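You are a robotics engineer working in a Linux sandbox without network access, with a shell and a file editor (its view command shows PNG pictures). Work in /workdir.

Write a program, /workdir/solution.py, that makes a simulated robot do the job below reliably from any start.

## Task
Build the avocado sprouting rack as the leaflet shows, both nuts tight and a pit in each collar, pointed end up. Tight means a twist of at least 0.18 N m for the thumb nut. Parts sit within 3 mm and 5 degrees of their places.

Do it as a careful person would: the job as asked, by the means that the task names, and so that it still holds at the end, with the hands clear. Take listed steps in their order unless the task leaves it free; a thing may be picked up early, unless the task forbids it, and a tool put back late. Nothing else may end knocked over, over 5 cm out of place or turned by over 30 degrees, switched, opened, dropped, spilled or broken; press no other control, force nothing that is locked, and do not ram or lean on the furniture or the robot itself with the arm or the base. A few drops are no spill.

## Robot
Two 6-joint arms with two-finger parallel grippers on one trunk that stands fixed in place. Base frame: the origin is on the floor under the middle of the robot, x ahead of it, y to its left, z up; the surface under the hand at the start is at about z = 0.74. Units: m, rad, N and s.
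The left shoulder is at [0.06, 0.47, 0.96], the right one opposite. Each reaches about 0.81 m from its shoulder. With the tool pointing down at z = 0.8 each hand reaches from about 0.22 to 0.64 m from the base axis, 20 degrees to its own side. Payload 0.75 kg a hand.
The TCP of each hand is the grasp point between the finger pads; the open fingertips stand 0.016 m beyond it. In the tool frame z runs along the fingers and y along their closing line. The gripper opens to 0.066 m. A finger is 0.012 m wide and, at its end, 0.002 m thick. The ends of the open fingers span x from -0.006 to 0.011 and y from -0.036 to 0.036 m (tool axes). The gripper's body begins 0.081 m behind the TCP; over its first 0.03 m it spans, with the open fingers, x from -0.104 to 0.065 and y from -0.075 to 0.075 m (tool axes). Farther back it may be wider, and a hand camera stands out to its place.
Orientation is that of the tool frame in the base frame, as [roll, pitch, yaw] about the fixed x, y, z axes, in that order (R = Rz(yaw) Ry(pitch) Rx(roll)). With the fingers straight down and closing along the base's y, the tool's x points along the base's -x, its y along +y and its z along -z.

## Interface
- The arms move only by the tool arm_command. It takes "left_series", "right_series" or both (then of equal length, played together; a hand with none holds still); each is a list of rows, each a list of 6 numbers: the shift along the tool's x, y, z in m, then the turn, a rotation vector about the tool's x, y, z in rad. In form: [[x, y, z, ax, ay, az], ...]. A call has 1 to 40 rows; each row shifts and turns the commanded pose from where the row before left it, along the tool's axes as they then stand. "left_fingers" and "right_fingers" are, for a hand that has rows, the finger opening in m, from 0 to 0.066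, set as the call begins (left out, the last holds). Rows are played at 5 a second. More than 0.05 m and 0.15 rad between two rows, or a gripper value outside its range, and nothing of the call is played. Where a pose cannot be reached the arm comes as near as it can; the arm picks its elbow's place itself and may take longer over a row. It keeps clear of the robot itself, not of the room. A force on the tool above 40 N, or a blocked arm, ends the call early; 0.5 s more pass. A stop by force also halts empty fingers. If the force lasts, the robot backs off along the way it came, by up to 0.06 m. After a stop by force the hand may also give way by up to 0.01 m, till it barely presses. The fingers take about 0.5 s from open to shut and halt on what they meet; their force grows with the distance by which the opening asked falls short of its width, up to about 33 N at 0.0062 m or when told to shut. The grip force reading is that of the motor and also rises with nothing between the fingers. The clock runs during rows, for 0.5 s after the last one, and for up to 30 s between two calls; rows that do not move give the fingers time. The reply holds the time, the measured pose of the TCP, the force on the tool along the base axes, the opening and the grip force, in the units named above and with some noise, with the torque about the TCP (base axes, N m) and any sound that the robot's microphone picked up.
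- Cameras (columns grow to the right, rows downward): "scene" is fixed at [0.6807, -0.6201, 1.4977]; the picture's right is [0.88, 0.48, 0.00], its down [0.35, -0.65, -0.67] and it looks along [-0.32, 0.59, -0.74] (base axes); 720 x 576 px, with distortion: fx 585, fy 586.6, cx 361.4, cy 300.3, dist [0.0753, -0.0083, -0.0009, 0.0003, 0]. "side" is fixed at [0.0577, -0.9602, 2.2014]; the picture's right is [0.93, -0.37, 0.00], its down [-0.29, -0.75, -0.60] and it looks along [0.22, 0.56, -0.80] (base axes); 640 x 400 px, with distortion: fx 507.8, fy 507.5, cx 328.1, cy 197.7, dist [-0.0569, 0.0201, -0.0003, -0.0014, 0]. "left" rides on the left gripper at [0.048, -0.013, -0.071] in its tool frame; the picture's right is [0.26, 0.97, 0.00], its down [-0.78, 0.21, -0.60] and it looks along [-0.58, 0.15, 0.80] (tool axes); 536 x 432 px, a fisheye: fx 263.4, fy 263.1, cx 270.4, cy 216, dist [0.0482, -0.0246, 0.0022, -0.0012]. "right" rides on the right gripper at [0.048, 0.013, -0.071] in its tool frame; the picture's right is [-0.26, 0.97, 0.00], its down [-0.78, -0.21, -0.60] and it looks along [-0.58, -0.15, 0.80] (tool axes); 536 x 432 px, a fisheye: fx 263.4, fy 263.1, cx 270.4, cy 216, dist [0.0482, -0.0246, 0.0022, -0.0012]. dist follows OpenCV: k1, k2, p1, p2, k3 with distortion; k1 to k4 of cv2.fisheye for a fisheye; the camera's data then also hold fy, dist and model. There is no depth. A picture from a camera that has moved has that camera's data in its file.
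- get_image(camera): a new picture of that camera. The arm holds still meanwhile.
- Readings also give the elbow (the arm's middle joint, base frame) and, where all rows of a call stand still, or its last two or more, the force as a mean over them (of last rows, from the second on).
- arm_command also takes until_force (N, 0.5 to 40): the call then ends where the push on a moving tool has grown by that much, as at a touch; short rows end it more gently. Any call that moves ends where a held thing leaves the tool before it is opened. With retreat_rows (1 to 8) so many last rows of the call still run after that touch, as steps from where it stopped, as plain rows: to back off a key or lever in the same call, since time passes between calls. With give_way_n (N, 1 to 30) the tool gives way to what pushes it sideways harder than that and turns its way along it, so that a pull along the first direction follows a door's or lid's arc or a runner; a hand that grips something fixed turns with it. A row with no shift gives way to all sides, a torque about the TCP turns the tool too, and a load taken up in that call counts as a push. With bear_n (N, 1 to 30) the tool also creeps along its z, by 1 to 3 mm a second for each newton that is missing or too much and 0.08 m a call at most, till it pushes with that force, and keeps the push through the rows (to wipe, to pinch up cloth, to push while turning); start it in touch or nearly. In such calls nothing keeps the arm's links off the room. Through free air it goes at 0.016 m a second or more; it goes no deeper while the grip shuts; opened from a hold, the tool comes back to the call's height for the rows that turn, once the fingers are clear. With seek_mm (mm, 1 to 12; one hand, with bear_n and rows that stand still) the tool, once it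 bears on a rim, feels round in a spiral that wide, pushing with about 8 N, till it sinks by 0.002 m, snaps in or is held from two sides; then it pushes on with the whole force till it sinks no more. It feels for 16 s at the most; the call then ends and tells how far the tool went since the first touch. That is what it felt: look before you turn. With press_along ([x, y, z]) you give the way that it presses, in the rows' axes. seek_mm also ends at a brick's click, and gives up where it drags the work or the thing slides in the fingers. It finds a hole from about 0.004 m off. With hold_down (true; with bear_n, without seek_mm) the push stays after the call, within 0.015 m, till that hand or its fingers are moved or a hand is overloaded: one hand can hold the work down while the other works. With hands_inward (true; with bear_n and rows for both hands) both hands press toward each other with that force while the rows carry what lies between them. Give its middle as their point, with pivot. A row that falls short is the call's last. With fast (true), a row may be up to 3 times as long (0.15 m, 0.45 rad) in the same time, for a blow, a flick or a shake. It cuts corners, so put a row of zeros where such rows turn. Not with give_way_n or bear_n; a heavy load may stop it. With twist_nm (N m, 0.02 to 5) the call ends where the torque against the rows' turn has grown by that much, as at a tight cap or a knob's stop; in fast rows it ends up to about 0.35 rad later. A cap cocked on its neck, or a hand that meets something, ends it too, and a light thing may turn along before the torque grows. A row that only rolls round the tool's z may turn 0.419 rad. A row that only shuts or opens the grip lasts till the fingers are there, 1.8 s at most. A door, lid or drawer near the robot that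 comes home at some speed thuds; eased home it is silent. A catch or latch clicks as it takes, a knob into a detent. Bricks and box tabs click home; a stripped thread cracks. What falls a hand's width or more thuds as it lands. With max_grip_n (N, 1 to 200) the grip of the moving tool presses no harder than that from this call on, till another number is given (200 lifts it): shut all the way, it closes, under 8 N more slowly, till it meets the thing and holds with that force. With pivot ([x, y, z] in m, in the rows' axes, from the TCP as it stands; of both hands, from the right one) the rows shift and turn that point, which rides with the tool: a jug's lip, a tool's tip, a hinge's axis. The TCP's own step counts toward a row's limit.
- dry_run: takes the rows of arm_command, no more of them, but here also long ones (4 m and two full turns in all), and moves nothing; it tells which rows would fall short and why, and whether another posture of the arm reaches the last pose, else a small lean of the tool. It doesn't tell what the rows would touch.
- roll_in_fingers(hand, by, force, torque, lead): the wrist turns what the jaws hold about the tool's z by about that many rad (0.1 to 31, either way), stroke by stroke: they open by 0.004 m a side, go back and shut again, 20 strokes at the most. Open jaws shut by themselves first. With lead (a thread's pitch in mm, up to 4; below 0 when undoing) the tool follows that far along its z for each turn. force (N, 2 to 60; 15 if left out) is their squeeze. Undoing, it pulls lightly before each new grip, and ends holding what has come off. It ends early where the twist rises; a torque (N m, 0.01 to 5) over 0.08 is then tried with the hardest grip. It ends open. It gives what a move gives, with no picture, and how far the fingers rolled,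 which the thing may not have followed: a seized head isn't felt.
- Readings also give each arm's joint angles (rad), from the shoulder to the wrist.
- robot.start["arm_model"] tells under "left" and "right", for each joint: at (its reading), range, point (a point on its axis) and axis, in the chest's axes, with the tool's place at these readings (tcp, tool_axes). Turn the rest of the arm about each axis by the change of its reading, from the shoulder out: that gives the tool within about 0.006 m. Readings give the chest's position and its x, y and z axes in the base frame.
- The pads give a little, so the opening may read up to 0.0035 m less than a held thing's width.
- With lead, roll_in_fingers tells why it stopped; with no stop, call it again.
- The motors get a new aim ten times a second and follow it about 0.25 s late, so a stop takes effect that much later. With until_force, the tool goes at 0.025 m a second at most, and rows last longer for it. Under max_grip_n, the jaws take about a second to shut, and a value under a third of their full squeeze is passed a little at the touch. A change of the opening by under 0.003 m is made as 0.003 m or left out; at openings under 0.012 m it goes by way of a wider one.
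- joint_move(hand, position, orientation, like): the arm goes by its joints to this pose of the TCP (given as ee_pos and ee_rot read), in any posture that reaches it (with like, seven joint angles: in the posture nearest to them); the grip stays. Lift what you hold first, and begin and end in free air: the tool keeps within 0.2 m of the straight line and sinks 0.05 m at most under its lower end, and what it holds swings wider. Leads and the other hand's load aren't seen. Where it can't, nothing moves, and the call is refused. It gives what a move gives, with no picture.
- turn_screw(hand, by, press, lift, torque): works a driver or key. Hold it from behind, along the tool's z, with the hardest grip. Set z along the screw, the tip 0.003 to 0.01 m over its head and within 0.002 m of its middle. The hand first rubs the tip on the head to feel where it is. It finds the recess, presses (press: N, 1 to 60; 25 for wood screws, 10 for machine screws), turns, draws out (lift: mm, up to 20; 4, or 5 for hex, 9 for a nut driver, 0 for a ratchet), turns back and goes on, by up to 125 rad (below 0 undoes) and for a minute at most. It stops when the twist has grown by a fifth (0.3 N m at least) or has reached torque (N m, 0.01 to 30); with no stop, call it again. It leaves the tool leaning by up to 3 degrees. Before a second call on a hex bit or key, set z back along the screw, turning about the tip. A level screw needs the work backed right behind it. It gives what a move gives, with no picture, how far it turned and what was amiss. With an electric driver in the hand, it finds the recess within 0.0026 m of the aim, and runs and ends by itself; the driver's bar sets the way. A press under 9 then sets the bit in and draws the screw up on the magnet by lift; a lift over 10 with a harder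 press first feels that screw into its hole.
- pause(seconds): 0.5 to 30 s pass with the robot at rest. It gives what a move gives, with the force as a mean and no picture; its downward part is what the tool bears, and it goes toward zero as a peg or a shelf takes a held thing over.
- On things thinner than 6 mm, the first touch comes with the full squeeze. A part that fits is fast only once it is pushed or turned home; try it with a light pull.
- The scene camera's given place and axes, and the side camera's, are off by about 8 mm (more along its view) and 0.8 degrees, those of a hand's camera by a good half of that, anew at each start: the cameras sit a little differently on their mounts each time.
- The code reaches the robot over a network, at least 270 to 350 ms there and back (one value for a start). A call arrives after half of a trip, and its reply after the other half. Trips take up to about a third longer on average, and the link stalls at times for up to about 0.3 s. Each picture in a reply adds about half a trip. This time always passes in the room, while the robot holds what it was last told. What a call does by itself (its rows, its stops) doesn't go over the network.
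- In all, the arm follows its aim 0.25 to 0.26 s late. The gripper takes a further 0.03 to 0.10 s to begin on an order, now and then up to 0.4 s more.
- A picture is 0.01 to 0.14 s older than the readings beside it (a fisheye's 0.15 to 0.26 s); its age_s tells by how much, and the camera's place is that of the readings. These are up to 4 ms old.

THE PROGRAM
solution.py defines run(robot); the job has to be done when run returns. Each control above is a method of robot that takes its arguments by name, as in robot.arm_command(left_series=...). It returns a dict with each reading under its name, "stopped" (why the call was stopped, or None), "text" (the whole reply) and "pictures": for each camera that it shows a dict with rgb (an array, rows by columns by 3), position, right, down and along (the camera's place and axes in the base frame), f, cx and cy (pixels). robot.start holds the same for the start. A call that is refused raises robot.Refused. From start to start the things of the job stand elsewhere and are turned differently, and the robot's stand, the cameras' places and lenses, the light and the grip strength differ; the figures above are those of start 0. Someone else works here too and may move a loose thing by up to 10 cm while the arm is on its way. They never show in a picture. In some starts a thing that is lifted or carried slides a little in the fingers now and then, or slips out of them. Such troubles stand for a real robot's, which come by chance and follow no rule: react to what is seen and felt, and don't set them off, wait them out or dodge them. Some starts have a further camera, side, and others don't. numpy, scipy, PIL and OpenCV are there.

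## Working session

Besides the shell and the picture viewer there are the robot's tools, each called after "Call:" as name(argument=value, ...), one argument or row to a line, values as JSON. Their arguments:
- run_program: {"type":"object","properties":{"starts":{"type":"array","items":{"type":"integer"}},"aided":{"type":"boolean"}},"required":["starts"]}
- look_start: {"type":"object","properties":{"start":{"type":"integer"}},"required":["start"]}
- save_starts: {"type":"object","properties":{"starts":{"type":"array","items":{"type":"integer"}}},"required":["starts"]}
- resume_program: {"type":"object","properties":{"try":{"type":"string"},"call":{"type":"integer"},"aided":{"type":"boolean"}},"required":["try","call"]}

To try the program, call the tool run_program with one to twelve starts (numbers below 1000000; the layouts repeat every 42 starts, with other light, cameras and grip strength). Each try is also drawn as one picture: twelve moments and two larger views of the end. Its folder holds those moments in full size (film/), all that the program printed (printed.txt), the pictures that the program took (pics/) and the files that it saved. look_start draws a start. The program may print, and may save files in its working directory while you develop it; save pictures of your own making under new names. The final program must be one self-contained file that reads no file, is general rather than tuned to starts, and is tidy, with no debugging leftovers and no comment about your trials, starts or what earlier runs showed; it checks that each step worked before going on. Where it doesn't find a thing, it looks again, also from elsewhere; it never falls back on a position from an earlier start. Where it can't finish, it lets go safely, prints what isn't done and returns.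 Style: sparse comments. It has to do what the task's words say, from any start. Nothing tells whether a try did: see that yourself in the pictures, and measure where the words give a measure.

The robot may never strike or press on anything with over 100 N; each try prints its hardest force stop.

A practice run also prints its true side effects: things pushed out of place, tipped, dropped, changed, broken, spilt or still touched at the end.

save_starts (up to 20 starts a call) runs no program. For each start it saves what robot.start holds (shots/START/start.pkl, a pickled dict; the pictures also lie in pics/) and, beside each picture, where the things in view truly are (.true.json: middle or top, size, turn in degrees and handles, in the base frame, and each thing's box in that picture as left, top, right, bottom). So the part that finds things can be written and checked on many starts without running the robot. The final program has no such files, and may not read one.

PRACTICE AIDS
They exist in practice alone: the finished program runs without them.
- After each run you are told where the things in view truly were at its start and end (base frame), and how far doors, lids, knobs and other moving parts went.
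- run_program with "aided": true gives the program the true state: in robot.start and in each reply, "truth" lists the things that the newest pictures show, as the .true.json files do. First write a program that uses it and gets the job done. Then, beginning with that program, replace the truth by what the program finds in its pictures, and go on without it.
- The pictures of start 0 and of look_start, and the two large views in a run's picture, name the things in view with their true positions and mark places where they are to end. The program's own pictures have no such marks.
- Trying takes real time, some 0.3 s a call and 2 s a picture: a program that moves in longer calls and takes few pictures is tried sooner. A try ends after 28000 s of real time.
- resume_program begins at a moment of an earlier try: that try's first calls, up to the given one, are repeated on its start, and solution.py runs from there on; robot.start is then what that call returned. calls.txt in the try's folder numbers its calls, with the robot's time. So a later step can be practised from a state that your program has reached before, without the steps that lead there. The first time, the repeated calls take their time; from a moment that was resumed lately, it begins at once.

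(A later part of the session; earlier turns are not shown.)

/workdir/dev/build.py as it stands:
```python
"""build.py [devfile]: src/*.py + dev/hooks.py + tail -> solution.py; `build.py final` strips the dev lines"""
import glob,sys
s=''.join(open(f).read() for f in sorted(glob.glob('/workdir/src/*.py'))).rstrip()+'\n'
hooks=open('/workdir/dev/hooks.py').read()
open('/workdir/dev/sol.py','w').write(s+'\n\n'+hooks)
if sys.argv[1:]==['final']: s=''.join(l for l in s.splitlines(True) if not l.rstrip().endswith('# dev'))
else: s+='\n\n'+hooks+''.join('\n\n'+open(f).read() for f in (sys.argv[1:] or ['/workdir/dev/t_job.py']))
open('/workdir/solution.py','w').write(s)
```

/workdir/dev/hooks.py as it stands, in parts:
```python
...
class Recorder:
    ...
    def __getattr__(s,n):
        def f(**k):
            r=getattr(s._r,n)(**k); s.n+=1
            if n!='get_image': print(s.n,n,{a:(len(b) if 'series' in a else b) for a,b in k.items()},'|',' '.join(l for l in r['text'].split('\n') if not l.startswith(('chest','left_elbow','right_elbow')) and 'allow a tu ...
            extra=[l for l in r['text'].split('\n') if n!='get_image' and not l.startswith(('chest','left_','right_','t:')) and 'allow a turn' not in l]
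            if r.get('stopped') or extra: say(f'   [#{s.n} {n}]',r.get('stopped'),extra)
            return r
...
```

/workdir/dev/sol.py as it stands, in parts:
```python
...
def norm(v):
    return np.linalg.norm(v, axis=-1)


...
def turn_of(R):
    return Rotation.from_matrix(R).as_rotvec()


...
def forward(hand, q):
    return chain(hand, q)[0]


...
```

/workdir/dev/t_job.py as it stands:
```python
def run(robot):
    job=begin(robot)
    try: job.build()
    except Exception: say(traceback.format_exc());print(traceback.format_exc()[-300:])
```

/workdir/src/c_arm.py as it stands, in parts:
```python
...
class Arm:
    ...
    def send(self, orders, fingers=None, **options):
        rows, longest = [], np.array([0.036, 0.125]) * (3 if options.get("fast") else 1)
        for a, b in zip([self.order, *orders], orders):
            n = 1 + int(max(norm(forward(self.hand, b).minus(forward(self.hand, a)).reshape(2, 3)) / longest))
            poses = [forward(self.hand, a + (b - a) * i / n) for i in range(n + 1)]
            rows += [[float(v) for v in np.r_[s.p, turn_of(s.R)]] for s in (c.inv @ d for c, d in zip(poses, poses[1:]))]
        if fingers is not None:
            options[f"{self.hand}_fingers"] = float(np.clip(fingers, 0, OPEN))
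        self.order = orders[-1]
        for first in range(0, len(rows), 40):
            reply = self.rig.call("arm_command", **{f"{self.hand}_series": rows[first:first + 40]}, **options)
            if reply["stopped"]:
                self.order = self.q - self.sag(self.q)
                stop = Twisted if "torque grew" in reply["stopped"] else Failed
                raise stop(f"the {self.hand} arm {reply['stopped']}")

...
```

Call:
resume_program(
  try="024_start0",
  call=501,
  aided=true,
)

```text
start 0: the program ran to its end; ended at 1403 s after 110 calls; force stops 1, the hardest at 40 N; side effects: none; picture: runs/026_start0/film.png
truly, at the start (base frame, m): slate rack base middle [0.409, -0.024, 0.751], turned -93.0 degrees; walnut rail middle [0.563, -0.025, 0.746], turned -79.0 degrees; rack post middle [0.403, -0.293, 0.797], turned -87.0 degrees; rack post middle [0.408, -0.373, 0.797], turned -87.0 degrees; glass vase middle [0.483, -0.286, 0.799], turned 3.0 degrees; yellow pit collar middle [0.503, 0.206, 0.754], turned 115.0 degrees; avocado pit middle [0.358, 0.332, 0.766], turned -5.0 degrees; glass vase middle [0.488, -0.371, 0.799], turned 3.0 degrees; blue pit collar middle [0.34, 0.249, 0.754], turned -5.0 degrees; avocado pit middle [0.433, 0.326, 0.766], turned -5.0 degrees; glass vase middle [0.552, -0.271, 0.799], turned -86.0 degrees; white pit collar middle [0.585, 0.226, 0.754], turned -5.0 degrees; avocado pit middle [0.508, 0.319, 0.766], turned -5.0 degrees; glass vase middle [0.573, -0.366, 0.799], turned 3.0 degrees; red pit collar middle [0.422, 0.241, 0.754], turned -5.0 degrees; avocado pit middle [0.582, 0.312, 0.766], turned -5.0 degrees
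truly, at the end (base frame, m): slate rack base middle [0.405, -0.03, 0.751], turned -97.0 degrees; walnut rail middle [0.406, -0.03, 0.828], turned -97.0 degrees; rack post middle [0.424, 0.121, 0.795], turned 83.0 degrees; rack post middle [0.387, -0.181, 0.795], turned -97.0 degrees; glass vase middle [0.483, -0.286, 0.799], turned 3.0 degrees; yellow pit collar middle [0.503, 0.206, 0.754], turned 115.0 degrees; avocado pit middle [0.358, 0.332, 0.766], turned -5.0 degrees; glass vase middle [0.28, 0.004, 0.795], turned 53.0 degrees; blue pit collar middle [0.34, 0.249, 0.754], turned -5.0 degrees; avocado pit middle [0.433, 0.326, 0.766], turned -5.0 degrees; glass vase middle [0.552, -0.271, 0.799], turned -86.0 degrees; white pit collar middle [0.585, 0.226, 0.754], turned -5.0 degrees; avocado pit middle [0.508, 0.319, 0.766], turned -5.0 degrees; glass vase middle [0.572, -0.366, 0.799], turned 3.0 degrees; red pit collar middle [0.422, 0.241, 0.754], turned -5.0 degrees; avocado pit middle [0.582, 0.312, 0.766], turned -5.0 degrees
Trouble: arm_command was refused: row 1 steps farther than a row can; nothing moved.
Trouble: the base is not where it should be.
Trouble: the nut is not where it should be.
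Trouble: the nut is not where it should be.
", line 1432, in reach
    self.spy(thing, standing(thing, 2.5), [self.look(arm)])
    ~~~~~~~~^^^^^^^^^^^^^^^^^^^^^^^^^^^^^^^^^^^^^^^^^^^^^^^
  File "solution.py", line 1418, in spy
    raise Failed(f"the {thing.kind} is not where it should be")
<run_path>.Failed: the nut is not where it should be
```

```bash
cd /workdir; grep -v "settled" runs/026_start0/out.txt | cut -c1-220 | head -120; echo; grep -n -B2 -A12 "checkpoint 501" runs/024_start0/out.txt | cut -c1-200
```

```text
--- checkpoint 501 t=1095.5 real=0
pick vase by right cost 0.1 tilt 0 heading 17
    route left level 0.135 slack 19 rows 30 ways (0, 0)
TROUBLE arm_command was refused: row 1 steps farther than a row can; nothing moved
   [#502 arm_command] None ['stops so far: 1, the hardest at 40 N']
   [#503 arm_command] None ['stops so far: 1, the hardest at 40 N']
   [#504 arm_command] None ['stops so far: 1, the hardest at 40 N']
    route left level 0.135 slack 19 rows 25 ways (0, 0)
   [#505 arm_command] None ['stops so far: 1, the hardest at 40 N']
    route right level 0.135 slack 19 rows 31 ways (0, 0)
   [#506 arm_command] None ['stops so far: 1, the hardest at 40 N']
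    route right level 0.135 slack 19 rows 17 ways (0, 0)
   [#508 arm_command] None ['stops so far: 1, the hardest at 40 N']
    route right level 0.135 slack 19 rows 18 ways (0, 0)
   [#510 arm_command] None ['stops so far: 1, the hardest at 40 N']
    route right level 0.135 slack 19 rows 23 ways (0, 0)
   [#512 arm_command] None ['stops so far: 1, the hardest at 40 N']
      fit#513 vase 0.66/292/0.83 [-0.0 -0.2 0.3] [-0.1 0.1 0.2]
      fit#513 vase 0.72/723/0.83 [0.1 0.0 0.2] [-0.0 -0.1 -0.4]
      fit#513 nut 0.18/130/0.03 [4.1 -3.6 -0.3] [0.1 0.0 0.2]
   lost nut [ 398. -183.  834.] 0.1773489261938744 130 0.03381124362566446
   found nut [ 332. -302.  742.] 0 0.7148313899438083 0.8874343136166364
--- checkpoint 513 t=1136.1 real=29
pick nut by right cost 0.0 tilt 0 heading 28
    route right level 0.135 slack 16 rows 21 ways (0, 0)
   [#514 arm_command] None ['stops so far: 1, the hardest at 40 N']
      fit#515 nut 0.71/94/0.72 [0.1 0.2 -0.2] [-0.0 -0.0 0.0]
   [#516 arm_command] None ['stops so far: 1, the hardest at 40 N']
   [#517 arm_command] None ['stops so far: 1, the hardest at 40 N']
   [#518 arm_command] None ['stops so far: 1, the hardest at 40 N']
   [#519 arm_command] None ['stops so far: 1, the hardest at 40 N']
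   [#520 arm_command] None ['stops so far: 1, the hardest at 40 N']
    shut 0.0256 12.4
   [#521 arm_command] None ['stops so far: 1, the hardest at 40 N']
  deliver nut by right to [ 397. -182.  834.] cost 0.0
    route right level 0.135 slack 2 rows 18 ways (0, 0)
   [#522 arm_command] None ['stops so far: 1, the hardest at 40 N']
    route left level 0.135 slack 4 rows 33 ways (0, 0)
   [#523 arm_command] None ['stops so far: 1, the hardest at 40 N']
      fit#525 post 0.13/53/0.12 [-1.1 -0.4 0.2] [0.0 -0.0 0.2] | nut 0.68/106/0.35 [-0.7 -0.9 2.0] [-1.6 2.1 0.2]
   [#526 arm_command] None ['stops so far: 1, the hardest at 40 N']
   [#527 arm_command] None ['stops so far: 1, the hardest at 40 N']
   [#528 arm_command] None ['stops so far: 1, the hardest at 40 N']
      fit#530 post 0.16/56/0.11 [0.1 -1.2 0.0] [0.1 -0.1 -0.2] | nut 0.72/103/0.38 [0.0 -0.0 -0.1] [-0.0 0.0 0.1]
   [#531 arm_command] None ['stops so far: 1, the hardest at 40 N']
   [#532 arm_command] None ['stops so far: 1, the hardest at 40 N']
   [#533 arm_command] None ['stops so far: 1, the hardest at 40 N']
    sunk to -2: [ 0.7 -0.4  0.2] [0.9, 0.1, 4.1]
   [#534 arm_command] None ['stops so far: 1, the hardest at 40 N']
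      fit#536 post 0.14/50/0.09 [0.3 -0.1 -0.0] [0.0 0.0 0.3] | nut 0.75/103/0.35 [-0.3 -0.1 0.3] [-0.6 0.9 -0.1]
    gap [0.2]
   [#537 arm_command] None ['stops so far: 1, the hardest at 40 N']
   [#538 arm_command] None ['stops so far: 1, the hardest at 40 N']
   [#539 arm_command] None ['stops so far: 1, the hardest at 40 N']
      fit#541 post 0.17/35/0.10 [-0.4 -0.9 0.1] [-0.1 -0.0 -0.1] | nut 0.70/165/0.64 [0.7 -0.8 -0.6] [-1.1 1.4 -1.9]
  placed off [ 0.4 -1.  -0.6] [-1.1  1.4 -1.9]
--- checkpoint 541 t=1187.1 real=83
pick vase by right cost 0.1 tilt 0 heading 17
    route left level 0.135 slack 2 rows 32 ways (0, 0)
   [#542 arm_command] None ['stops so far: 1, the hardest at 40 N']
    route right level 0.135 slack 8 rows 7 ways (0, 0)
   [#543 arm_command] None ['stops so far: 1, the hardest at 40 N']
      fit#544 vase 0.75/226/0.85 [-0.8 0.0 0.2] [-0.1 0.1 0.3]
   [#545 arm_command] None ['stops so far: 1, the hardest at 40 N']
   [#546 arm_command] None ['stops so far: 1, the hardest at 40 N']
   [#547 arm_command] None ['stops so far: 1, the hardest at 40 N']
   [#548 arm_command] None ['stops so far: 1, the hardest at 40 N']
   [#549 arm_command] None ['stops so far: 1, the hardest at 40 N']
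    shut 0.0436 12.1
   [#550 arm_command] None ['stops so far: 1, the hardest at 40 N']
  deliver vase by right to [404. -63. 758.] cost 0.1
    route right level 0.135 slack 2 rows 28 ways (0, 0)
   [#551 arm_command] None ['stops so far: 1, the hardest at 40 N']
    route left level 0.135 slack 5 rows 39 ways (0, 1)
   [#552 arm_command] None ['stops so far: 1, the hardest at 40 N']
      fit#554 base 0.27/230/0.86 [-3.3 -2.8 -0.0] [0.0 0.0 -1.9] | rail 0.45/308/0.84 [-4.3 -3.5 0.5] [0.0 0.0 -2.4] | vase 0.66/325/0.82 [0.2 0.0 0.6] [0.1 -0.2 -0.1]
      fit#554 base 0.26/236/0.86 [-1.3 -1.3 -0.1] [0.0 0.0 -1.8] | rail 0.64/304/0.84 [1.0 -2.8 -0.2] [0.0 -0.0 -1.4] | vase 0.66/327/0.82 [0.1 0.1 0.0] [0.1 -0.1 0.3]
TROUBLE the base is not where it should be
   [#555 arm_command] None ['stops so far: 1, the hardest at 40 N']
   [#556 arm_command] None ['stops so far: 1, the hardest at 40 N']
   [#557 arm_command] None ['stops so far: 1, the hardest at 40 N']
   [#558 arm_command] None ['stops so far: 1, the hardest at 40 N']
    route left level 0.19 slack -7 rows 21 ways (0, 2)
   [#559 arm_command] None ['stops so far: 1, the hardest at 40 N']
    route left level 0.135 slack 2 rows 27 ways (2, 0)
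   [#561 arm_command] None ['stops so far: 1, the hardest at 40 N']
    route left level 0.135 slack 2 rows 15 ways (0, 2)
   [#563 arm_command] None ['stops so far: 1, the hardest at 40 N']
    route left level 0.26 slack -7 rows 24 ways (2, 1)
   [#565 arm_command] None ['stops so far: 1, the hardest at 40 N']
      fit#566 base 0.62/293/0.85 [-1.8 -6.6 -0.5] [0.0 0.0 -3.8]
      fit#566 vase 0.16/461/0.32 [-1.8 0.9 0.3] [-0.2 0.5 0.4]
   lost vase [418.  62. 757.] 0.155948229698196 461 0.3224585712674174
      fit#566 vase 0.23/399/0.37 [-2.1 -1.0 0.8] [0.3 0.3 0.6]
   lost vase [408.  -3. 757.] 0.23103295528147888 399 0.3665578978963923
      fit#566 nut 0.20/257/0.09 [1.6 1.5 0.3] [0.1 0.0 -0.3]
   lost nut [424. 114. 834.] 0.2009143669439954 257 0.09234215544682389
   found nut [ 684. -182.  742.] 1 0.5446680581020912 0.6402010250396387
    route left level 0.135 slack -4 rows 27 ways (2, 2)
   [#567 arm_command] None ['stops so far: 1, the hardest at 40 N']
    route left level 0.135 slack 2 rows 24 ways (2, 0)
   [#569 arm_command] None ['stops so far: 1, the hardest at 40 N']
    route left level 0.135 slack 13 rows 11 ways (0, 0)
   [#571 arm_command] None ['stops so far: 1, the hardest at 40 N']
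    route left level 0.135 slack 19 rows 11 ways (0, 0)
   [#573 arm_command] None ['stops so far: 1, the hardest at 40 N']
    route left level 0.135 slack 19 rows 19 ways (0, 0)
   [#575 arm_command] None ['stops so far: 1, the hardest at 40 N']
    route left level 0.135 slack 19 rows 10 ways (0, 0)
   [#577 arm_command] None ['stops so far: 1, the hardest at 40 N']
    route left level 0.135 slack 19 rows 16 ways (0, 0)
   [#579 arm_command] None ['stops so far: 1, the hardest at 40 N']
    route left level 0.135 slack 19 rows 34 ways (0, 0)
   [#581 arm_command] None ['stops so far: 1, the hardest at 40 N']
      fit#582 base 0.65/620/0.85 [-1.0 0.4 -0.1] [-0.0 -0.0 -0.2]
   found vase [ 547. -282.  743.] 2 0.5978856672633389 0.7034748016781698
   found vase [ 477. -296.  743.] 1 0.6799344843264811 0.5199363242508312
      fit#582 rail 0.41/791/0.87 [4.1 5.1 -0.8] [-0.0 0.0 2.5]
      fit#582 yellow 0.78/502/0.85 [-0.3 -0.6 0.4] [-0.0 -0.0 0.3]
      fit#582 blue 0.77/724/0.89 [0.2 -0.4 1.0] [-0.5 -0.2 0.0]

195-      fit#501 base 0.62/291/0.85 [0.4 -0.3 -0.1] [-0.0 -0.0 0.0] | rail 0.76/353/0.84 [0.2 -0.1 -0.0] [0.0 -0.0 -0.0] | vase 0.66/316/0.84 [0.6 -0.2 -1.3] [0.3 0.3 1.5]
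196-  placed off [-0.   0.3 -1.2] [0.3 0.3 1.5]
197:--- checkpoint 501 t=1084.8 real=643
198-pick vase by right cost 0.1 tilt 0 heading 17
199-    route left level 0.07 slack -12 rows 35
200-    route right level 0.16 slack 2 rows 20
201-      fit#504 vase 0.74/225/0.86 [-0.8 0.0 0.3] [-0.1 0.0 -0.0]
202-      settled 2 [-0.8 -0.1  0.2]
203-      settled 4 [-0.   0.6  0.3]
204-    shut 0.0436 12.6
205-  deliver vase by right to [404. -63. 758.] cost 0.2
206-    route right level 0.135 slack 2 rows 31
207-TROUBLE the left hand finds no free way
208-    route left level 0.135 slack 17 rows 22
209-      fit#522 base 0.61/101/0.33 [0.0 0.2 0.2] [-0.0 -0.0 0.0]
```

View /workdir/runs/026_start0/film.png

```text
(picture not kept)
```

```bash
cd /workdir; python3 - <<'E'
import re
p='src/c_arm.py';s=open(p).read()
old=s[s.index("        for a, b in zip([self.order, *orders], orders):"):s.index("        if fingers is not None:")]
new='''        for a, b in zip([self.order, *orders], orders):
            for n in itertools.count(1):
                poses = [forward(self.hand, q) for q in np.linspace(a, b, n + 1)]
                steps = np.array([np.r_[s.p, turn_of(s.R)] for s in (c.inv @ d for c, d in zip(poses, poses[1:]))])
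                if (norm(steps.reshape(-1, 2, 3)) < longest).all():
                    break
            rows += steps.tolist()
'''
s=s.replace(old,new);open(p,'w').write(s)
p='dev/hooks.py';s=open(p).read()
s=s.replace("not l.startswith(('chest','left_','right_','t:'))","not l.startswith(('chest','left_','right_','t:','stops so far'))")
open(p,'w').write(s)
E
python3 dev/build.py
```

```text
(no output)
```

Call:
run_program(
  starts=[1,2],
  aided=true,
)

```text
start 1: the program ran to its end; ended at 1276 s after 556 calls; force stops 0; side effects: sprout vase1 is still touched; picture: runs/027_start1/film.png
truly, at the start (base frame, m): slate rack base middle [0.412, -0.085, 0.751], turned -91.0 degrees; walnut rail middle [0.561, -0.089, 0.746], turned -90.0 degrees; rack post middle [0.402, -0.348, 0.797], turned -86.0 degrees; rack post middle [0.408, -0.428, 0.797], turned -86.0 degrees; glass vase middle [0.481, -0.34, 0.799], turned 4.0 degrees; yellow pit collar middle [0.483, 0.181, 0.754], turned 1.0 degrees; avocado pit middle [0.328, 0.264, 0.766], turned 1.0 degrees; glass vase middle [0.488, -0.424, 0.799], turned 4.0 degrees; blue pit collar middle [0.319, 0.179, 0.754], turned 1.0 degrees; avocado pit middle [0.403, 0.265, 0.766], turned 1.0 degrees; glass vase middle [0.566, -0.333, 0.799], turned 4.0 degrees; white pit collar middle [0.584, 0.185, 0.754], turned 64.0 degrees; avocado pit middle [0.478, 0.266, 0.766], turned 1.0 degrees; glass vase middle [0.573, -0.418, 0.799], turned 4.0 degrees; red pit collar middle [0.401, 0.18, 0.754], turned 1.0 degrees; avocado pit middle [0.553, 0.267, 0.766], turned 1.0 degrees
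truly, at the end (base frame, m): slate rack base middle [0.412, -0.085, 0.751], turned -91.0 degrees; walnut rail middle [0.412, -0.085, 0.828], turned -91.0 degrees; rack post middle [0.415, 0.067, 0.795], turned 86.0 degrees; rack post middle [0.409, -0.236, 0.795], turned -94.0 degrees; glass vase middle [0.415, 0.014, 0.811], turned 64.0 degrees; yellow pit collar middle [0.483, 0.181, 0.754], turned 1.0 degrees; avocado pit middle [0.328, 0.264, 0.766], turned 1.0 degrees; glass vase middle [0.408, -0.125, 0.962], turned 45.0 degrees; blue pit collar middle [0.319, 0.179, 0.754], turned 1.0 degrees; avocado pit middle [0.403, 0.265, 0.766], turned 1.0 degrees; glass vase middle [0.413, -0.052, 0.811], turned 32.0 degrees; white pit collar middle [0.584, 0.185, 0.754], turned 64.0 degrees; avocado pit middle [0.478, 0.266, 0.766], turned 1.0 degrees; glass vase middle [0.573, -0.418, 0.799], turned 5.0 degrees; red pit collar middle [0.401, 0.18, 0.754], turned 1.0 degrees; avocado pit middle [0.553, 0.267, 0.766], turned 1.0 degrees
Trouble: the vase is not where it should be.
Trouble: the vase is not where it should be.
Trouble: the vase is not where it should be.
Trouble: the vase is not where it should be.
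~~~^^^^^^^^^^^^
  File "solution.py", line 1470, in deliver
    self.measure(arm, seat, watcher)
    ~~~~~~~~~~~~^^^^^^^^^^^^^^^^^^^^
  File "solution.py", line 1416, in measure
    raise Failed(f"the {absent[0].kind} is not where it should be")
<run_path>.Failed: the vase is not where it should be

start 2: the program ran to its end; ended at 1434 s after 578 calls; force stops 0; side effects: none; picture: runs/027_start2/film.png
truly, at the start (base frame, m): slate rack base middle [0.478, 0.067, 0.751], turned -88.0 degrees; walnut rail middle [0.613, 0.096, 0.746], turned -91.0 degrees; rack post middle [0.46, -0.201, 0.797], turned -91.0 degrees; rack post middle [0.458, -0.281, 0.797], turned -91.0 degrees; glass vase middle [0.54, -0.2, 0.799], turned -1.0 degrees; yellow pit collar middle [0.546, 0.337, 0.754], turned 0.0 degrees; avocado pit middle [0.393, 0.423, 0.766], turned 0.0 degrees; glass vase middle [0.538, -0.285, 0.799], turned -1.0 degrees; blue pit collar middle [0.382, 0.338, 0.754], turned 0.0 degrees; avocado pit middle [0.468, 0.423, 0.766], turned 0.0 degrees; glass vase middle [0.618, -0.195, 0.799], turned 178.0 degrees; white pit collar middle [0.628, 0.337, 0.754], turned 0.0 degrees; avocado pit middle [0.543, 0.422, 0.766], turned 0.0 degrees; glass vase middle [0.623, -0.287, 0.799], turned -1.0 degrees; red pit collar middle [0.464, 0.338, 0.754], turned 0.0 degrees; avocado pit middle [0.618, 0.422, 0.766], turned 0.0 degrees
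truly, at the end (base frame, m): slate rack base middle [0.478, 0.067, 0.751], turned -88.0 degrees; walnut rail middle [0.479, 0.067, 0.828], turned -88.0 degrees; rack post middle [0.473, 0.219, 0.795], turned 90.0 degrees; rack post middle [0.484, -0.085, 0.795], turned -88.0 degrees; glass vase middle [0.54, -0.2, 0.799], turned -1.0 degrees; yellow pit collar middle [0.546, 0.337, 0.754], turned 0.0 degrees; avocado pit middle [0.393, 0.423, 0.766], turned 0.0 degrees; glass vase middle [0.538, -0.285, 0.799], turned -1.0 degrees; blue pit collar middle [0.382, 0.338, 0.754], turned 0.0 degrees; avocado pit middle [0.468, 0.423, 0.766], turned 0.0 degrees; glass vase middle [0.618, -0.196, 0.799], turned 178.0 degrees; white pit collar middle [0.628, 0.337, 0.754], turned 0.0 degrees; avocado pit middle [0.543, 0.422, 0.766], turned 0.0 degrees; glass vase middle [0.623, -0.287, 0.799], turned -1.0 degrees; red pit collar middle [0.464, 0.338, 0.754], turned 0.0 degrees; avocado pit middle [0.618, 0.422, 0.766], turned 0.0 degrees
Trouble: the nut is not where it should be.
Trouble: the nut is not where it should be.
Trouble: no hand can bring a nut to its place.
Trouble: no hand can bring a nut to its place.
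elf.advance():
          ~~~~~~~~~~~~^^
  File "solution.py", line 1622, in advance
    self.bring(name, seat)
    ~~~~~~~~~~^^^^^^^^^^^^
  File "solution.py", line 1547, in bring
    raise Failed(f"no hand can bring a {name[0]} to its place")
<run_path>.Failed: no hand can bring a nut to its place
```

```bash
cd /workdir; grep -v "settled\|route" runs/027_start1/out.txt | cut -c1-200
```

```text
--- checkpoint 68 t=156.4 real=119
pick post by right cost 3.0 tilt 25 heading -86
      fit#71 post 0.65/160/0.69 [-2.2 0.0 0.5] [-0.1 0.4 -1.6]
    shut 0.0189 33.3
  deliver post by right to [415.  65. 747.] cost 1.8
      fit#83 base 0.58/424/0.68 [-0.0 -0.9 -0.3] [0.0 -0.0 -0.0] | post 0.62/304/0.55 [0.6 3.2 0.3] [-1.0 1.1 0.1]
      fit#89 base 0.56/402/0.65 [0.3 -0.0 -0.2] [0.0 0.0 0.1] | post 0.60/302/0.52 [-0.1 -0.5 0.5] [0.4 -0.2 0.0]
    sunk to 8: [-1.5 -0.7  1.1] [1.0, 1.7, 1.5]
    sunk to -2: [-1.5 -0.2  1.1] [-4.0, -4.4, 4.8]
      fit#101 base 0.57/337/0.62 [0.0 0.1 0.0] [-0.0 0.0 -0.0] | post 0.63/246/0.39 [-0.4 0.2 -0.0] [-0.5 -0.7 0.5]
    gap [0.8]
      fit#106 base 0.62/336/0.71 [-0.2 0.4 0.6] [0.0 -0.0 -0.0] | post 0.71/316/0.68 [-0.9 1.2 0.5] [-0.3 -0.7 0.1]
  placed off [-0.2  0.5 -0.1] [-0.3 -0.7  0.1]
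--- checkpoint 106 t=243.9 real=190
pick post by right cost 0.0 tilt 0 heading 4
      fit#109 post 0.63/121/0.83 [-1.3 -0.1 0.5] [-0.1 0.1 1.1]
    shut 0.0187 32.7
  deliver post by right to [ 408. -240.  747.] cost 0.0
      fit#120 base 0.54/472/0.70 [-1.1 -0.5 -0.3] [-0.0 -0.0 -0.0] | post 0.69/233/0.31 [-0.5 0.1 0.1] [-0.1 0.2 -1.4]
      fit#124 base 0.52/472/0.68 [-0.1 0.2 0.4] [-0.0 -0.0 0.1] | post 0.70/231/0.31 [-0.2 0.1 0.5] [-0.1 -0.1 -0.5]
    sunk to 8: [0.6 0.1 5.3] [-2.5, -2.2, 13.0]
      fit#130 base 0.51/471/0.69 [0.2 -0.2 -0.9] [0.0 -0.0 -0.1] | post 0.68/228/0.39 [0.2 -0.0 -0.5] [0.1 0.1 0.1]
    gap [13.5]
      fit#134 base 0.51/474/0.72 [-0.1 0.1 0.2] [-0.0 -0.0 0.0] | post 0.69/228/0.36 [-0.0 0.0 0.1] [0.0 -0.1 0.1]
    sunk to 8: [ 0.1 -0.3  1.6] [-0.1, -0.2, 1.8]
    sunk to -2: [ 0.  -0.1  0.9] [-0.9, -1.7, 8.9]
      fit#142 base 0.49/459/0.68 [0.0 -0.0 -0.0] [-0.0 -0.0 0.0] | post 0.71/192/0.48 [0.4 -0.1 -0.8] [-0.0 0.4 0.6]
    gap [-0.2]
      fit#147 base 0.57/460/0.75 [0.5 0.4 0.1] [0.0 -0.0 -0.1] | post 0.74/273/0.43 [0.1 0.0 -0.3] [0.8 -0.6 1.0]
  placed off [ 0.2  0.3 -0.3] [ 0.8 -0.6  1.1]
--- checkpoint 147 t=320.3 real=254
pick rail by right cost 4.4 tilt 10 heading -1
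      fit#151 rail 0.82/248/0.83 [-1.1 -1.1 -0.1] [0.0 -0.0 -0.0]
    shut 0.0205 33.2
  deliver rail by right to [411. -88. 821.] cost 0.1
      fit#159 post 0.68/159/0.29 [1.1 -1.8 0.1] [0.4 0.3 -0.4] | post 0.76/65/0.10 [0.4 -0.3 -0.4] [-0.1 0.1 0.3] | rail 0.77/475/0.83 [1.3 -0.0 1.2] [0.3 -0.9 -0.2]
      fit#164 post 0.69/148/0.27 [-0.1 -0.5 -0.4] [0.4 0.1 -0.0] | post 0.78/57/0.06 [-0.2 -0.6 -0.1] [0.1 0.0 -0.2] | rail 0.80/474/0.84 [-0.0 0.0 -0.0] [-0.0 -0.0 0.0]
    sunk to 15: [0.8 0.1 2.7] [0.8, -0.2, 0.5]
    sunk to -2: [0.3 0.3 1.5] [-0.8, -0.6, 2.8]
      fit#170 post 0.65/103/0.18 [0.2 0.6 -0.0] [-0.2 0.2 0.1] | post 0.74/71/0.00 [0.5 0.4 0.8] [-0.1 0.7 0.2] | rail 0.81/474/0.87 [0.0 0.0 -0.3] [-0.3 0.1 -0.0]
    gap [1.4 0.9]
      fit#175 post 0.66/103/0.21 [-0.3 -0.4 0.2] [0.3 -0.1 -0.0] | post 0.76/51/0.01 [-0.2 -0.2 0.1] [0.0 -0.2 -0.1] | rail 0.81/480/0.90 [-1.1 0.4 1.2] [0.1 -0.8 0.1]
  placed off [-0.6  0.8  1.1] [ 0.1 -0.8  0.1]
--- checkpoint 175 t=374.7 real=303
pick nut by right cost 1.6 tilt 25 heading 106
      fit#178 nut 0.63/115/0.82 [-0.5 0.9 0.9] [-0.2 -0.1 -1.3]
    shut 0.0249 12.5
  deliver nut by right to [416.  62. 839.] cost 0.6
      fit#189 post 0.75/123/0.37 [-0.4 1.2 0.8] [-0.1 -0.4 -0.1] | nut 0.71/141/0.45 [-0.7 -1.1 0.7] [-0.3 1.7 0.1]
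      fit#193 post 0.76/116/0.38 [-0.3 -0.1 0.7] [0.1 -0.2 -0.2] | nut 0.70/141/0.45 [-0.1 -0.1 0.1] [0.0 0.2 -0.2]
    sunk to -2: [0.1 0.4 0.1] [0.0, -0.4, 2.5]
      fit#205 post 0.81/95/0.49 [0.7 0.4 0.1] [-0.1 0.2 -0.1] | nut 0.76/141/0.47 [-0.2 -0.3 0.2] [-1.9 0.7 -0.6]
    gap [-0.1]
      fit#210 post 0.81/85/0.33 [-0.1 0.1 -0.4] [0.1 -0.1 0.0] | nut 0.70/189/0.48 [-0.6 0.5 -0.7] [-0.5 0.5 -1.4]
  placed off [-0.5  0.4 -0.3] [-0.5  0.5 -1.4]
--- checkpoint 210 t=442.7 real=371
tighten by left tilt 0 arc 260
      fit#213 nut 0.65/97/0.59 [-0.7 2.1 -0.5] [-0.2 -0.0 -0.5]
    shut 0.0253 12.4
    stroke False False [-0.11, -0.08, 0.05] [2.2, -3.8, -1.4] [-0.2  1.1 -3.1]
      fit#220 nut 0.57/107/0.58 [-0.1 -0.5 -0.0] [-0.4 -0.0 0.0]
    height [ 1.4 -1.8 92.3]
    shut 0.0253 12.1
    stroke False False [-0.02, 0.03, 0.05] [1.7, -4.1, -0.1] [-0.9  0.6 -2.3]
      fit#226 nut 0.62/105/0.56 [0.2 -0.1 -0.0] [-0.3 -0.3 -0.1]
    height [ 1.1 -1.7 91.5]
    shut 0.0249 12.7
    stroke False False [-0.05, 0.02, 0.07] [1.8, -2.7, 0.6] [-1.5 -0.8  0.5]
      fit#232 nut 0.63/106/0.54 [-0.2 0.2 0.0] [-0.3 -0.0 0.0]
    height [ 1.4 -1.8 90.8]
    shut 0.0253 12.6
    stroke False False [-0.03, 0.0, 0.07] [1.1, -2.4, -0.3] [-0.6  0.1 -1.7]
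      fit#237 nut 0.64/108/0.53 [-0.1 -0.0 -0.0] [-0.2 -0.1 -0.0]
    height [ 1.4 -1.7 90.1]
    shut 0.0253 12.1
    stroke False False [0.01, 0.08, 0.08] [1.8, -1.3, -0.1] [-1.7 -0.6 -1.6]
      fit#243 nut 0.65/107/0.57 [0.3 0.0 -0.0] [-0.1 -0.1 0.1]
    height [ 1.2 -1.7 89.4]
    shut 0.0253 12.6
    stroke False False [-0.03, 0.01, 0.01] [3.3, -3.0, 1.4] [-2.3 -0.9 -0.1]
      fit#250 nut 0.67/107/0.52 [-0.2 -0.1 -0.0] [-0.2 -0.1 0.1]
    height [ 1.4 -1.5 88.7]
    shut 0.0253 13.1
    stroke False False [-0.08, 0.01, 0.04] [1.5, -2.5, -0.5] [-0.7 -0.2 -0.9]
      fit#256 nut 0.61/107/0.56 [0.1 -0.1 0.0] [-0.0 -0.1 0.1]
    height [ 1.2 -1.4 87.9]
    shut 0.0249 13.3
    stroke False False [-0.05, 0.06, 0.07] [1.4, -2.5, -0.3] [-1.3 -0.6 -2.1]
      fit#261 nut 0.63/106/0.54 [0.1 -0.3 -0.0] [-0.1 0.1 -0.1]
    height [ 1.1 -1.1 87.2]
    shut 0.0253 16.0
   [#263 arm_command] stopped in row 9 (left hand): the torque grew by the amount asked; the commanded pose is now the measured one ['stopped in row 9 (left hand): the torque grew by the amount asked;
    stroke True False [-0.02, 0.01, -0.15] [-0.1, -0.5, -0.2] [ 1.2 -1.2  1.4]
      fit#266 nut 0.59/106/0.54 [0.2 0.4 -0.0] [-0.1 -0.2 0.1]
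    height [ 0.9 -1.5 87. ]
    shut 0.0244 33.6
   [#269 arm_command] stopped in row 11 (left hand): the torque grew by the amount asked; the commanded pose is now the measured one ['stopped in row 11 (left hand): the torque grew by the amount aske
    stroke True True [0.14, 0.05, 0.03] [1.3, -2.5, -0.2] [ 0.1  0.8 -0.9]
      fit#273 nut 0.63/213/0.53 [-0.4 -0.0 -0.0] [0.1 0.1 -0.0]
    height [ 1.3 -1.4 87. ]
--- checkpoint 275 t=613.5 real=551
pick nut by right cost 0.1 tilt 0 heading 0
      fit#278 nut 0.66/93/0.90 [-2.6 0.2 1.3] [0.3 0.0 0.8]
    shut 0.0253 12.3
  deliver nut by right to [ 408. -241.  839.] cost 0.0
      fit#288 post 0.77/50/0.15 [-0.6 0.3 -0.0] [-0.0 -0.5 0.2] | nut 0.78/110/0.31 [-0.2 -0.4 0.1] [-2.3 2.6 -0.3]
      fit#292 post 0.78/60/0.21 [-0.2 -0.4 1.2] [0.0 -0.2 0.2] | nut 0.78/111/0.37 [0.1 0.1 -0.3] [0.1 -0.3 0.0]
    sunk to -2: [-0.2  0.6 -0.8] [1.4, -0.4, 5.2]
      fit#298 post 0.75/56/0.32 [0.1 0.2 0.3] [-0.0 -0.3 0.7] | nut 0.76/112/0.37 [-0.3 -0.1 0.3] [-1.6 2.2 0.1]
    gap [-1.]
      fit#303 post 0.77/46/0.18 [-0.0 0.1 0.1] [0.1 0.1 -0.1] | nut 0.74/149/0.71 [0.3 0.9 -1.5] [1.1 1.7 0.7]
  placed off [ 0.   1.  -1.6] [1.1 1.7 0.7]
--- checkpoint 303 t=667.8 real=601
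tighten by right tilt 0 arc 260
      fit#306 nut 0.70/94/0.83 [0.7 1.7 0.8] [-0.1 -0.2 0.0]
    shut 0.0249 12.8
    stroke False False [0.0, 0.0, 0.08] [2.6, 1.2, 0.8] [ 1.8  0.6 -0.4]
      fit#317 nut 0.60/105/0.65 [0.6 -0.5 -0.0] [-0.2 -0.7 -0.1]
    height [ 1.5  2.2 92.3]
    shut 0.0253 11.4
    stroke False False [0.03, 0.02, 0.05] [3.6, 1.7, 0.6] [ 1.   1.  -1.1]
      fit#324 nut 0.65/106/0.67 [0.2 -0.0 -0.0] [-0.2 -0.5 -0.1]
    height [ 1.7  2.1 91.5]
    shut 0.0251 13.5
    stroke False False [0.01, -0.01, 0.08] [2.0, 2.6, 1.9] [ 0.5  0.8 -0.1]
      fit#332 nut 0.67/106/0.74 [0.1 -0.1 -0.0] [-0.3 -0.4 -0.0]
    height [ 1.9  1.9 90.8]
    shut 0.0253 12.3
    stroke False False [-0.02, -0.03, 0.05] [3.9, 1.9, 1.2] [-0.3  1.   0.5]
      fit#340 nut 0.72/104/0.73 [-0.3 0.2 -0.0] [-0.1 -0.4 -0.0]
    height [ 1.7  2.1 90.1]
    shut 0.0253 12.6
    stroke False False [0.02, 0.02, 0.05] [1.8, 0.4, 0.2] [ 1.1  1.1 -0.9]
      fit#346 nut 0.66/105/0.67 [0.2 -0.0 -0.0] [-0.0 -0.2 0.0]
    height [ 1.9  2.1 89.4]
    shut 0.0253 12.7
    stroke False False [-0.01, -0.05, 0.05] [3.0, 1.9, 1.9] [0.7 0.4 0.2]
      fit#353 nut 0.70/105/0.71 [0.0 0.0 -0.0] [-0.1 -0.0 -0.0]
    height [ 1.9  2.1 88.6]
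    shut 0.0253 12.9
    stroke False False [0.04, -0.06, 0.04] [3.6, 1.5, 0.6] [ 1.7  1.1 -0.2]
      fit#359 nut 0.70/105/0.73 [0.0 -0.3 -0.0] [-0.1 -0.0 0.0]
    height [ 1.9  1.7 87.9]
    shut 0.0249 13.1
    stroke False False [0.0, -0.06, 0.04] [3.7, 1.0, -0.3] [ 1.8  0.9 -0.5]
      fit#365 nut 0.69/105/0.72 [-0.0 0.3 -0.0] [0.1 -0.1 -0.0]
    height [ 1.9  2.1 87.2]
    shut 0.0253 13.0
    stroke False False [0.01, -0.1, 0.14] [1.8, 2.1, -2.2] [ 1.4  1.4 -1.6]
      fit#372 nut 0.71/105/0.69 [-0.1 0.1 -0.0] [0.0 -0.0 -0.0]
    height [ 1.8  2.2 87. ]
    shut 0.0251 12.6
   [#377 arm_command] stopped in row 4 (right hand): the torque grew by the amount asked; the commanded pose is now the measured one ['stopped in row 4 (right hand): the torque grew by the amount aske
    stroke True False [0.02, -0.07, -0.03] [-0.2, -0.6, -0.5] [ 0.9 -2.3  1. ]
      fit#380 nut 0.71/105/0.67 [0.0 0.0 -0.0] [-0.0 -0.1 0.3]
    height [ 1.8  2.2 87. ]
    shut 0.0246 33.1
   [#382 arm_command] stopped in row 9 (right hand): the torque grew by the amount asked; the commanded pose is now the measured one ['stopped in row 9 (right hand): the torque grew by the amount aske
    stroke True True [0.1, -0.07, -0.12] [-0.4, -1.1, 0.2] [-2.8 -1.2 -0.6]
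      fit#386 nut 0.72/213/0.78 [0.6 0.3 -0.3] [-0.0 0.1 -0.0]
    height [ 2.4  2.5 86.7]
--- checkpoint 388 t=866.6 real=835
pick vase by right cost 0.7 tilt 20 heading -0
      fit#390 vase 0.67/205/0.78 [-1.2 -1.4 0.0] [0.2 0.0 -0.2]
    shut 0.0431 12.9
  deliver vase by right to [413.  11. 758.] cost 0.3
      fit#400 base 0.56/288/0.81 [1.2 -0.0 0.1] [0.0 0.0 0.2] | rail 0.67/344/0.65 [1.3 0.7 -0.8] [-0.0 -0.0 0.4] | vase 0.67/313/0.79 [-0.3 0.3 0.6] [0.4 0.4 -0.6]
      fit#403 base 0.57/284/0.81 [-0.0 0.7 0.5] [-0.0 -0.0 0.0] | rail 0.67/334/0.66 [-0.1 0.0 0.3] [-0.0 0.0 0.0] | vase 0.65/313/0.79 [0.0 0.0 -0.1] [0.0 -0.0 0.2]
    sunk to 69: [-0.2 -1.2 -0.3] [-1.2, 0.6, 0.3]
    sunk to -2: [-0.6 -1.1 -1.1] [-0.7, 0.7, 0.3]
      fit#416 base 0.58/256/0.78 [-0.4 -0.8 -0.3] [-0.0 -0.0 -0.1] | rail 0.76/322/0.67 [-0.2 -0.1 0.1] [-0.0 0.0 -0.2] | vase 0.54/252/0.79 [0.2 0.5 0.0] [0.4 0.0 0.5]
    gap [-1.5]
      fit#421 base 0.60/242/0.79 [-0.1 -0.2 0.3] [0.0 -0.0 -0.0] | rail 0.77/324/0.70 [-0.3 0.1 0.2] [-0.0 -0.0 0.1] | vase 0.64/293/0.69 [-0.4 -0.2 -1.8] [-0.1 -0.9 1.3]
  placed off [ 0.7 -0.2 -2.1] [-0.1 -0.9  1.3]
--- checkpoint 421 t=932.9 real=915
pick vase by right cost 0.2 tilt 10 heading 17
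      fit#424 vase 0.75/211/0.75 [-0.5 -1.4 0.1] [0.1 0.1 0.4]
    shut 0.0436 12.8
  deliver vase by right to [412. -55. 758.] cost 0.1
      fit#434 base 0.53/315/0.75 [0.8 0.5 0.2] [0.0 0.0 -0.2] | rail 0.69/394/0.69 [0.1 -0.2 0.2] [-0.0 -0.0 -0.1] | vase 0.47/316/0.74 [-0.1 -0.1 1.6] [-0.6 0.7 -0.1]
      fit#437 base 0.55/321/0.74 [-0.4 -0.1 0.2] [-0.0 0.0 -0.0] | rail 0.69/372/0.71 [-0.3 -0.0 0.2] [-0.0 -0.0 0.0] | vase 0.49/312/0.73 [0.1 0.1 -0.2] [0.1 0.0 -0.6]
    sunk to 69: [0.8 0.2 3.7] [-1.3, -0.5, 0.5]
    sunk to -2: [0.2 0.7 1.8] [0.1, 0.8, 0.6]
      fit#444 base 0.53/316/0.53 [-0.5 0.5 -0.5] [0.0 0.0 0.1] | rail 0.74/374/0.46 [-0.2 -0.0 -0.6] [-0.0 -0.0 -0.0] | vase 0.61/256/0.67 [-1.3 -1.4 -1.2] [-0.5 0.8 -0.2]
    gap [0.7]
      fit#449 base 0.52/293/0.55 [0.3 -0.3 0.2] [-0.0 -0.0 -0.2] | rail 0.70/374/0.54 [0.1 0.2 0.1] [-0.0 -0.0 0.0] | vase 0.65/322/0.70 [-1.3 0.2 -1.8] [0.7 -0.8 -1.3]
  placed off [-0.7  0.9 -1.9] [ 0.7 -0.8 -1.2]
--- checkpoint 449 t=994.9 real=977
pick vase by right cost 0.0 tilt 0 heading 13
      fit#452 vase 0.75/223/0.74 [-1.1 -1.5 0.2] [0.2 0.3 -0.5]
    shut 0.0433 13.2
  deliver vase by right to [ 411. -121.  758.] cost 0.0
      fit#463 base 0.59/314/0.78 [0.3 0.3 0.2] [0.0 0.0 0.1] | rail 0.61/377/0.72 [-0.1 0.3 0.6] [0.0 -0.0 0.1] | vase 0.41/324/0.79 [3.9 -0.0 -1.8] [-1.7 -3.0 0.2]
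      fit#467 base 0.56/286/0.76 [-0.2 -0.4 -0.9] [0.0 0.0 0.1] | rail 0.62/364/0.73 [0.7 -0.9 -1.7] [-0.0 -0.0 -0.1] | vase 0.45/326/0.75 [0.7 -0.1 0.3] [0.4 -0.8 -0.5]
    sunk to 69: [ 0.8 -0.5  4.1] [0.0, 0.2, 3.5]
    sunk to -2: [ 1.2 -0.3  0.2] [0.7, -0.8, -0.2]
      fit#475 base 0.59/264/0.72 [-0.4 0.0 -0.3] [0.0 -0.0 0.2] | rail 0.69/380/0.79 [-0.9 1.1 1.2] [-0.0 -0.0 -0.1] | vase 0.47/274/0.73 [-0.5 -0.1 6.4] [0.5 0.7 1.2]
    gap [5.5]
      fit#479 base 0.60/290/0.74 [0.2 -0.1 0.2] [-0.0 -0.0 -0.0] | rail 0.63/361/0.73 [0.5 -0.4 0.4] [-0.0 -0.0 -0.1] | vase 0.44/317/0.76 [1.1 0.2 -0.7] [-0.5 -0.9 0.1]
    sunk to 69: [0.4 0.8 4.6] [-0.4, 0.8, -0.8]
      fit#486 base 0.60/291/0.77 [0.1 -0.1 -0.4] [0.0 -0.0 -0.0] | rail 0.63/347/0.72 [0.1 -0.6 -0.4] [0.0 0.0 0.0] | vase 0.44/315/0.79 [-0.4 -1.2 0.4] [-1.1 0.2 0.1]
    gap [74.]
      fit#489 base 0.60/292/0.77 [0.2 -0.1 -0.1] [-0.0 -0.0 -0.0] | rail 0.63/357/0.74 [-0.0 0.0 -0.1] [0.0 0.0 0.2] | vase 0.36/317/0.76 [1.4 0.5 -0.5] [-0.1 -1.4 -0.7]
    sunk to 69: [0.8 0.3 4.2] [-1.6, -0.6, -1.1]
    sunk to -2: [ 3.9  6.7 14.2] [1.2, -0.2, 12.7]
      fit#502 base 0.59/256/0.71 [-0.5 -0.0 -0.0] [0.0 -0.0 0.1] | rail 0.69/362/0.79 [-0.5 0.4 -0.1] [0.0 0.0 -0.1] | vase 0.21/292/0.59 [-6.4 -7.0 -0.8] [-2.8 3.4 0.9]
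      fit#502 base 0.60/255/0.71 [-0.0 -0.1 0.0] [-0.0 -0.0 -0.0] | rail 0.70/360/0.79 [0.0 0.1 0.1] [0.0 -0.0 -0.0] | vase 0.23/270/0.60 [-6.1 -7.9 6.5] [-2.7 2.8 -0.5]
TROUBLE the vase is not where it should be
      fit#514 blue 0.76/271/0.85 [0.8 -0.6 -0.7] [-0.2 -0.0 0.6]
      fit#514 vase 0.57/444/0.69 [0.9 2.6 0.6] [0.0 0.3 1.4]
      fit#514 vase 0.59/492/0.60 [1.5 2.7 1.2] [-0.6 0.0 -1.2]
      fit#514 nut 0.73/235/0.54 [1.8 1.3 0.5] [0.1 0.4 0.3]
      fit#514 nut 0.82/61/0.82 [-2.0 1.6 -0.4] [0.1 0.1 -0.1]
--- checkpoint 514 t=1132.1 real=1129
  deliver vase by right to [ 411. -121.  758.] cost 0.2
      fit#519 base 0.57/252/0.78 [-0.9 0.8 0.2] [-0.0 -0.0 -0.1] | rail 0.63/307/0.78 [-1.0 0.2 0.1] [0.0 0.0 0.1] | vase 0.18/320/0.71 [-0.7 0.7 1.6] [-0.9 0.2 0.6]
      fit#519 base 0.61/239/0.78 [-0.0 0.6 0.5] [-0.0 -0.0 0.0] | rail 0.70/258/0.79 [-0.0 0.5 0.4] [-0.0 0.0 0.1] | vase 0.23/333/0.68 [-10.3 10.6 4.5] [1.8 2.4 0.6]
TROUBLE the vase is not where it should be
      fit#532 base 0.57/139/0.63 [1.7 1.2 0.3] [-0.0 0.0 -0.4]
      fit#532 red 0.74/284/0.81 [0.1 -0.9 0.0] [-0.1 0.2 0.1]
      fit#532 vase 0.50/436/0.65 [-1.6 -3.1 -0.2] [0.1 0.3 -0.2]
      fit#532 vase 0.54/443/0.61 [-1.1 -2.4 -1.0] [0.0 0.2 0.8]
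      fit#532 nut 0.74/238/0.57 [-2.0 -3.3 -0.8] [0.1 0.4 0.6]
--- checkpoint 532 t=1194.9 real=1188
  deliver vase by right to [ 411. -118.  759.] cost 0.2
      fit#538 base 0.54/275/0.76 [-0.2 -1.3 0.9] [0.0 0.0 0.4] | rail 0.61/344/0.76 [-0.5 -1.7 -0.4] [-0.0 -0.0 0.5] | vase 0.26/313/0.70 [-6.3 -6.9 2.8] [-3.1 3.5 -0.2]
      fit#538 base 0.55/281/0.76 [0.0 -0.3 -0.4] [-0.0 0.0 0.0] | rail 0.64/339/0.75 [0.0 -0.1 -0.2] [-0.0 -0.0 0.1] | vase 0.28/310/0.71 [-7.5 -6.4 4.1] [-2.9 3.9 0.7]
TROUBLE the vase is not where it should be
      fit#550 white 0.58/427/0.79 [0.2 -0.3 0.4] [-0.0 -0.1 0.3]
      fit#550 vase 0.57/389/0.68 [0.4 2.0 -1.0] [-0.2 -0.2 0.2]
      fit#550 vase 0.57/278/0.61 [-0.7 1.5 -0.6] [-0.1 0.2 -0.0]
      fit#550 nut 0.75/236/0.52 [0.6 2.9 0.0] [0.2 0.3 0.6]
--- checkpoint 550 t=1255.7 real=1248
  deliver vase by right to [ 411. -120.  759.] cost 0.1
      fit#556 base 0.58/281/0.77 [-0.2 0.1 0.3] [0.0 0.0 -0.0] | rail 0.61/341/0.74 [-0.3 0.4 0.7] [-0.0 -0.0 -0.1] | vase 0.25/320/0.72 [-6.1 -7.2 1.5] [-2.5 2.2 -0.5]
      fit#556 base 0.55/278/0.77 [-0.1 -0.1 -0.3] [0.0 0.0 0.0] | rail 0.62/344/0.74 [0.1 -0.2 -0.5] [-0.0 -0.0 0.0] | vase 0.28/309/0.72 [-7.2 -6.9 5.2] [-2.9 3.7 0.7]
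TROUBLE the vase is not where it should be
Traceback (most recent call last):
  File "solution.py", line 1731, in run
    try: job.build()
         ~~~~~~~~~^^
  File "solution.py", line 1658, in build
    raise trouble
  File "solution.py", line 1651, in build
    while self.advance():
          ~~~~~~~~~~~~^^
  File "solution.py", line 1622, in advance
    self.bring(name, seat)
    ~~~~~~~~~~^^^^^^^^^^^^
  File "solution.py", line 1551, in bring
    self.deliver(arm, stops)
    ~~~~~~~~~~~~^^^^^^^^^^^^
  File "solution.py", line 1470, in deliver
    self.measure(arm, seat, watcher)
    ~~~~~~~~~~~~^^^^^^^^^^^^^^^^^^^^
  File "solution.py", line 1416, in measure
    raise Failed(f"the {absent[0].kind} is not where it should be")
<run_path>.Failed: the vase is not where it should be
```

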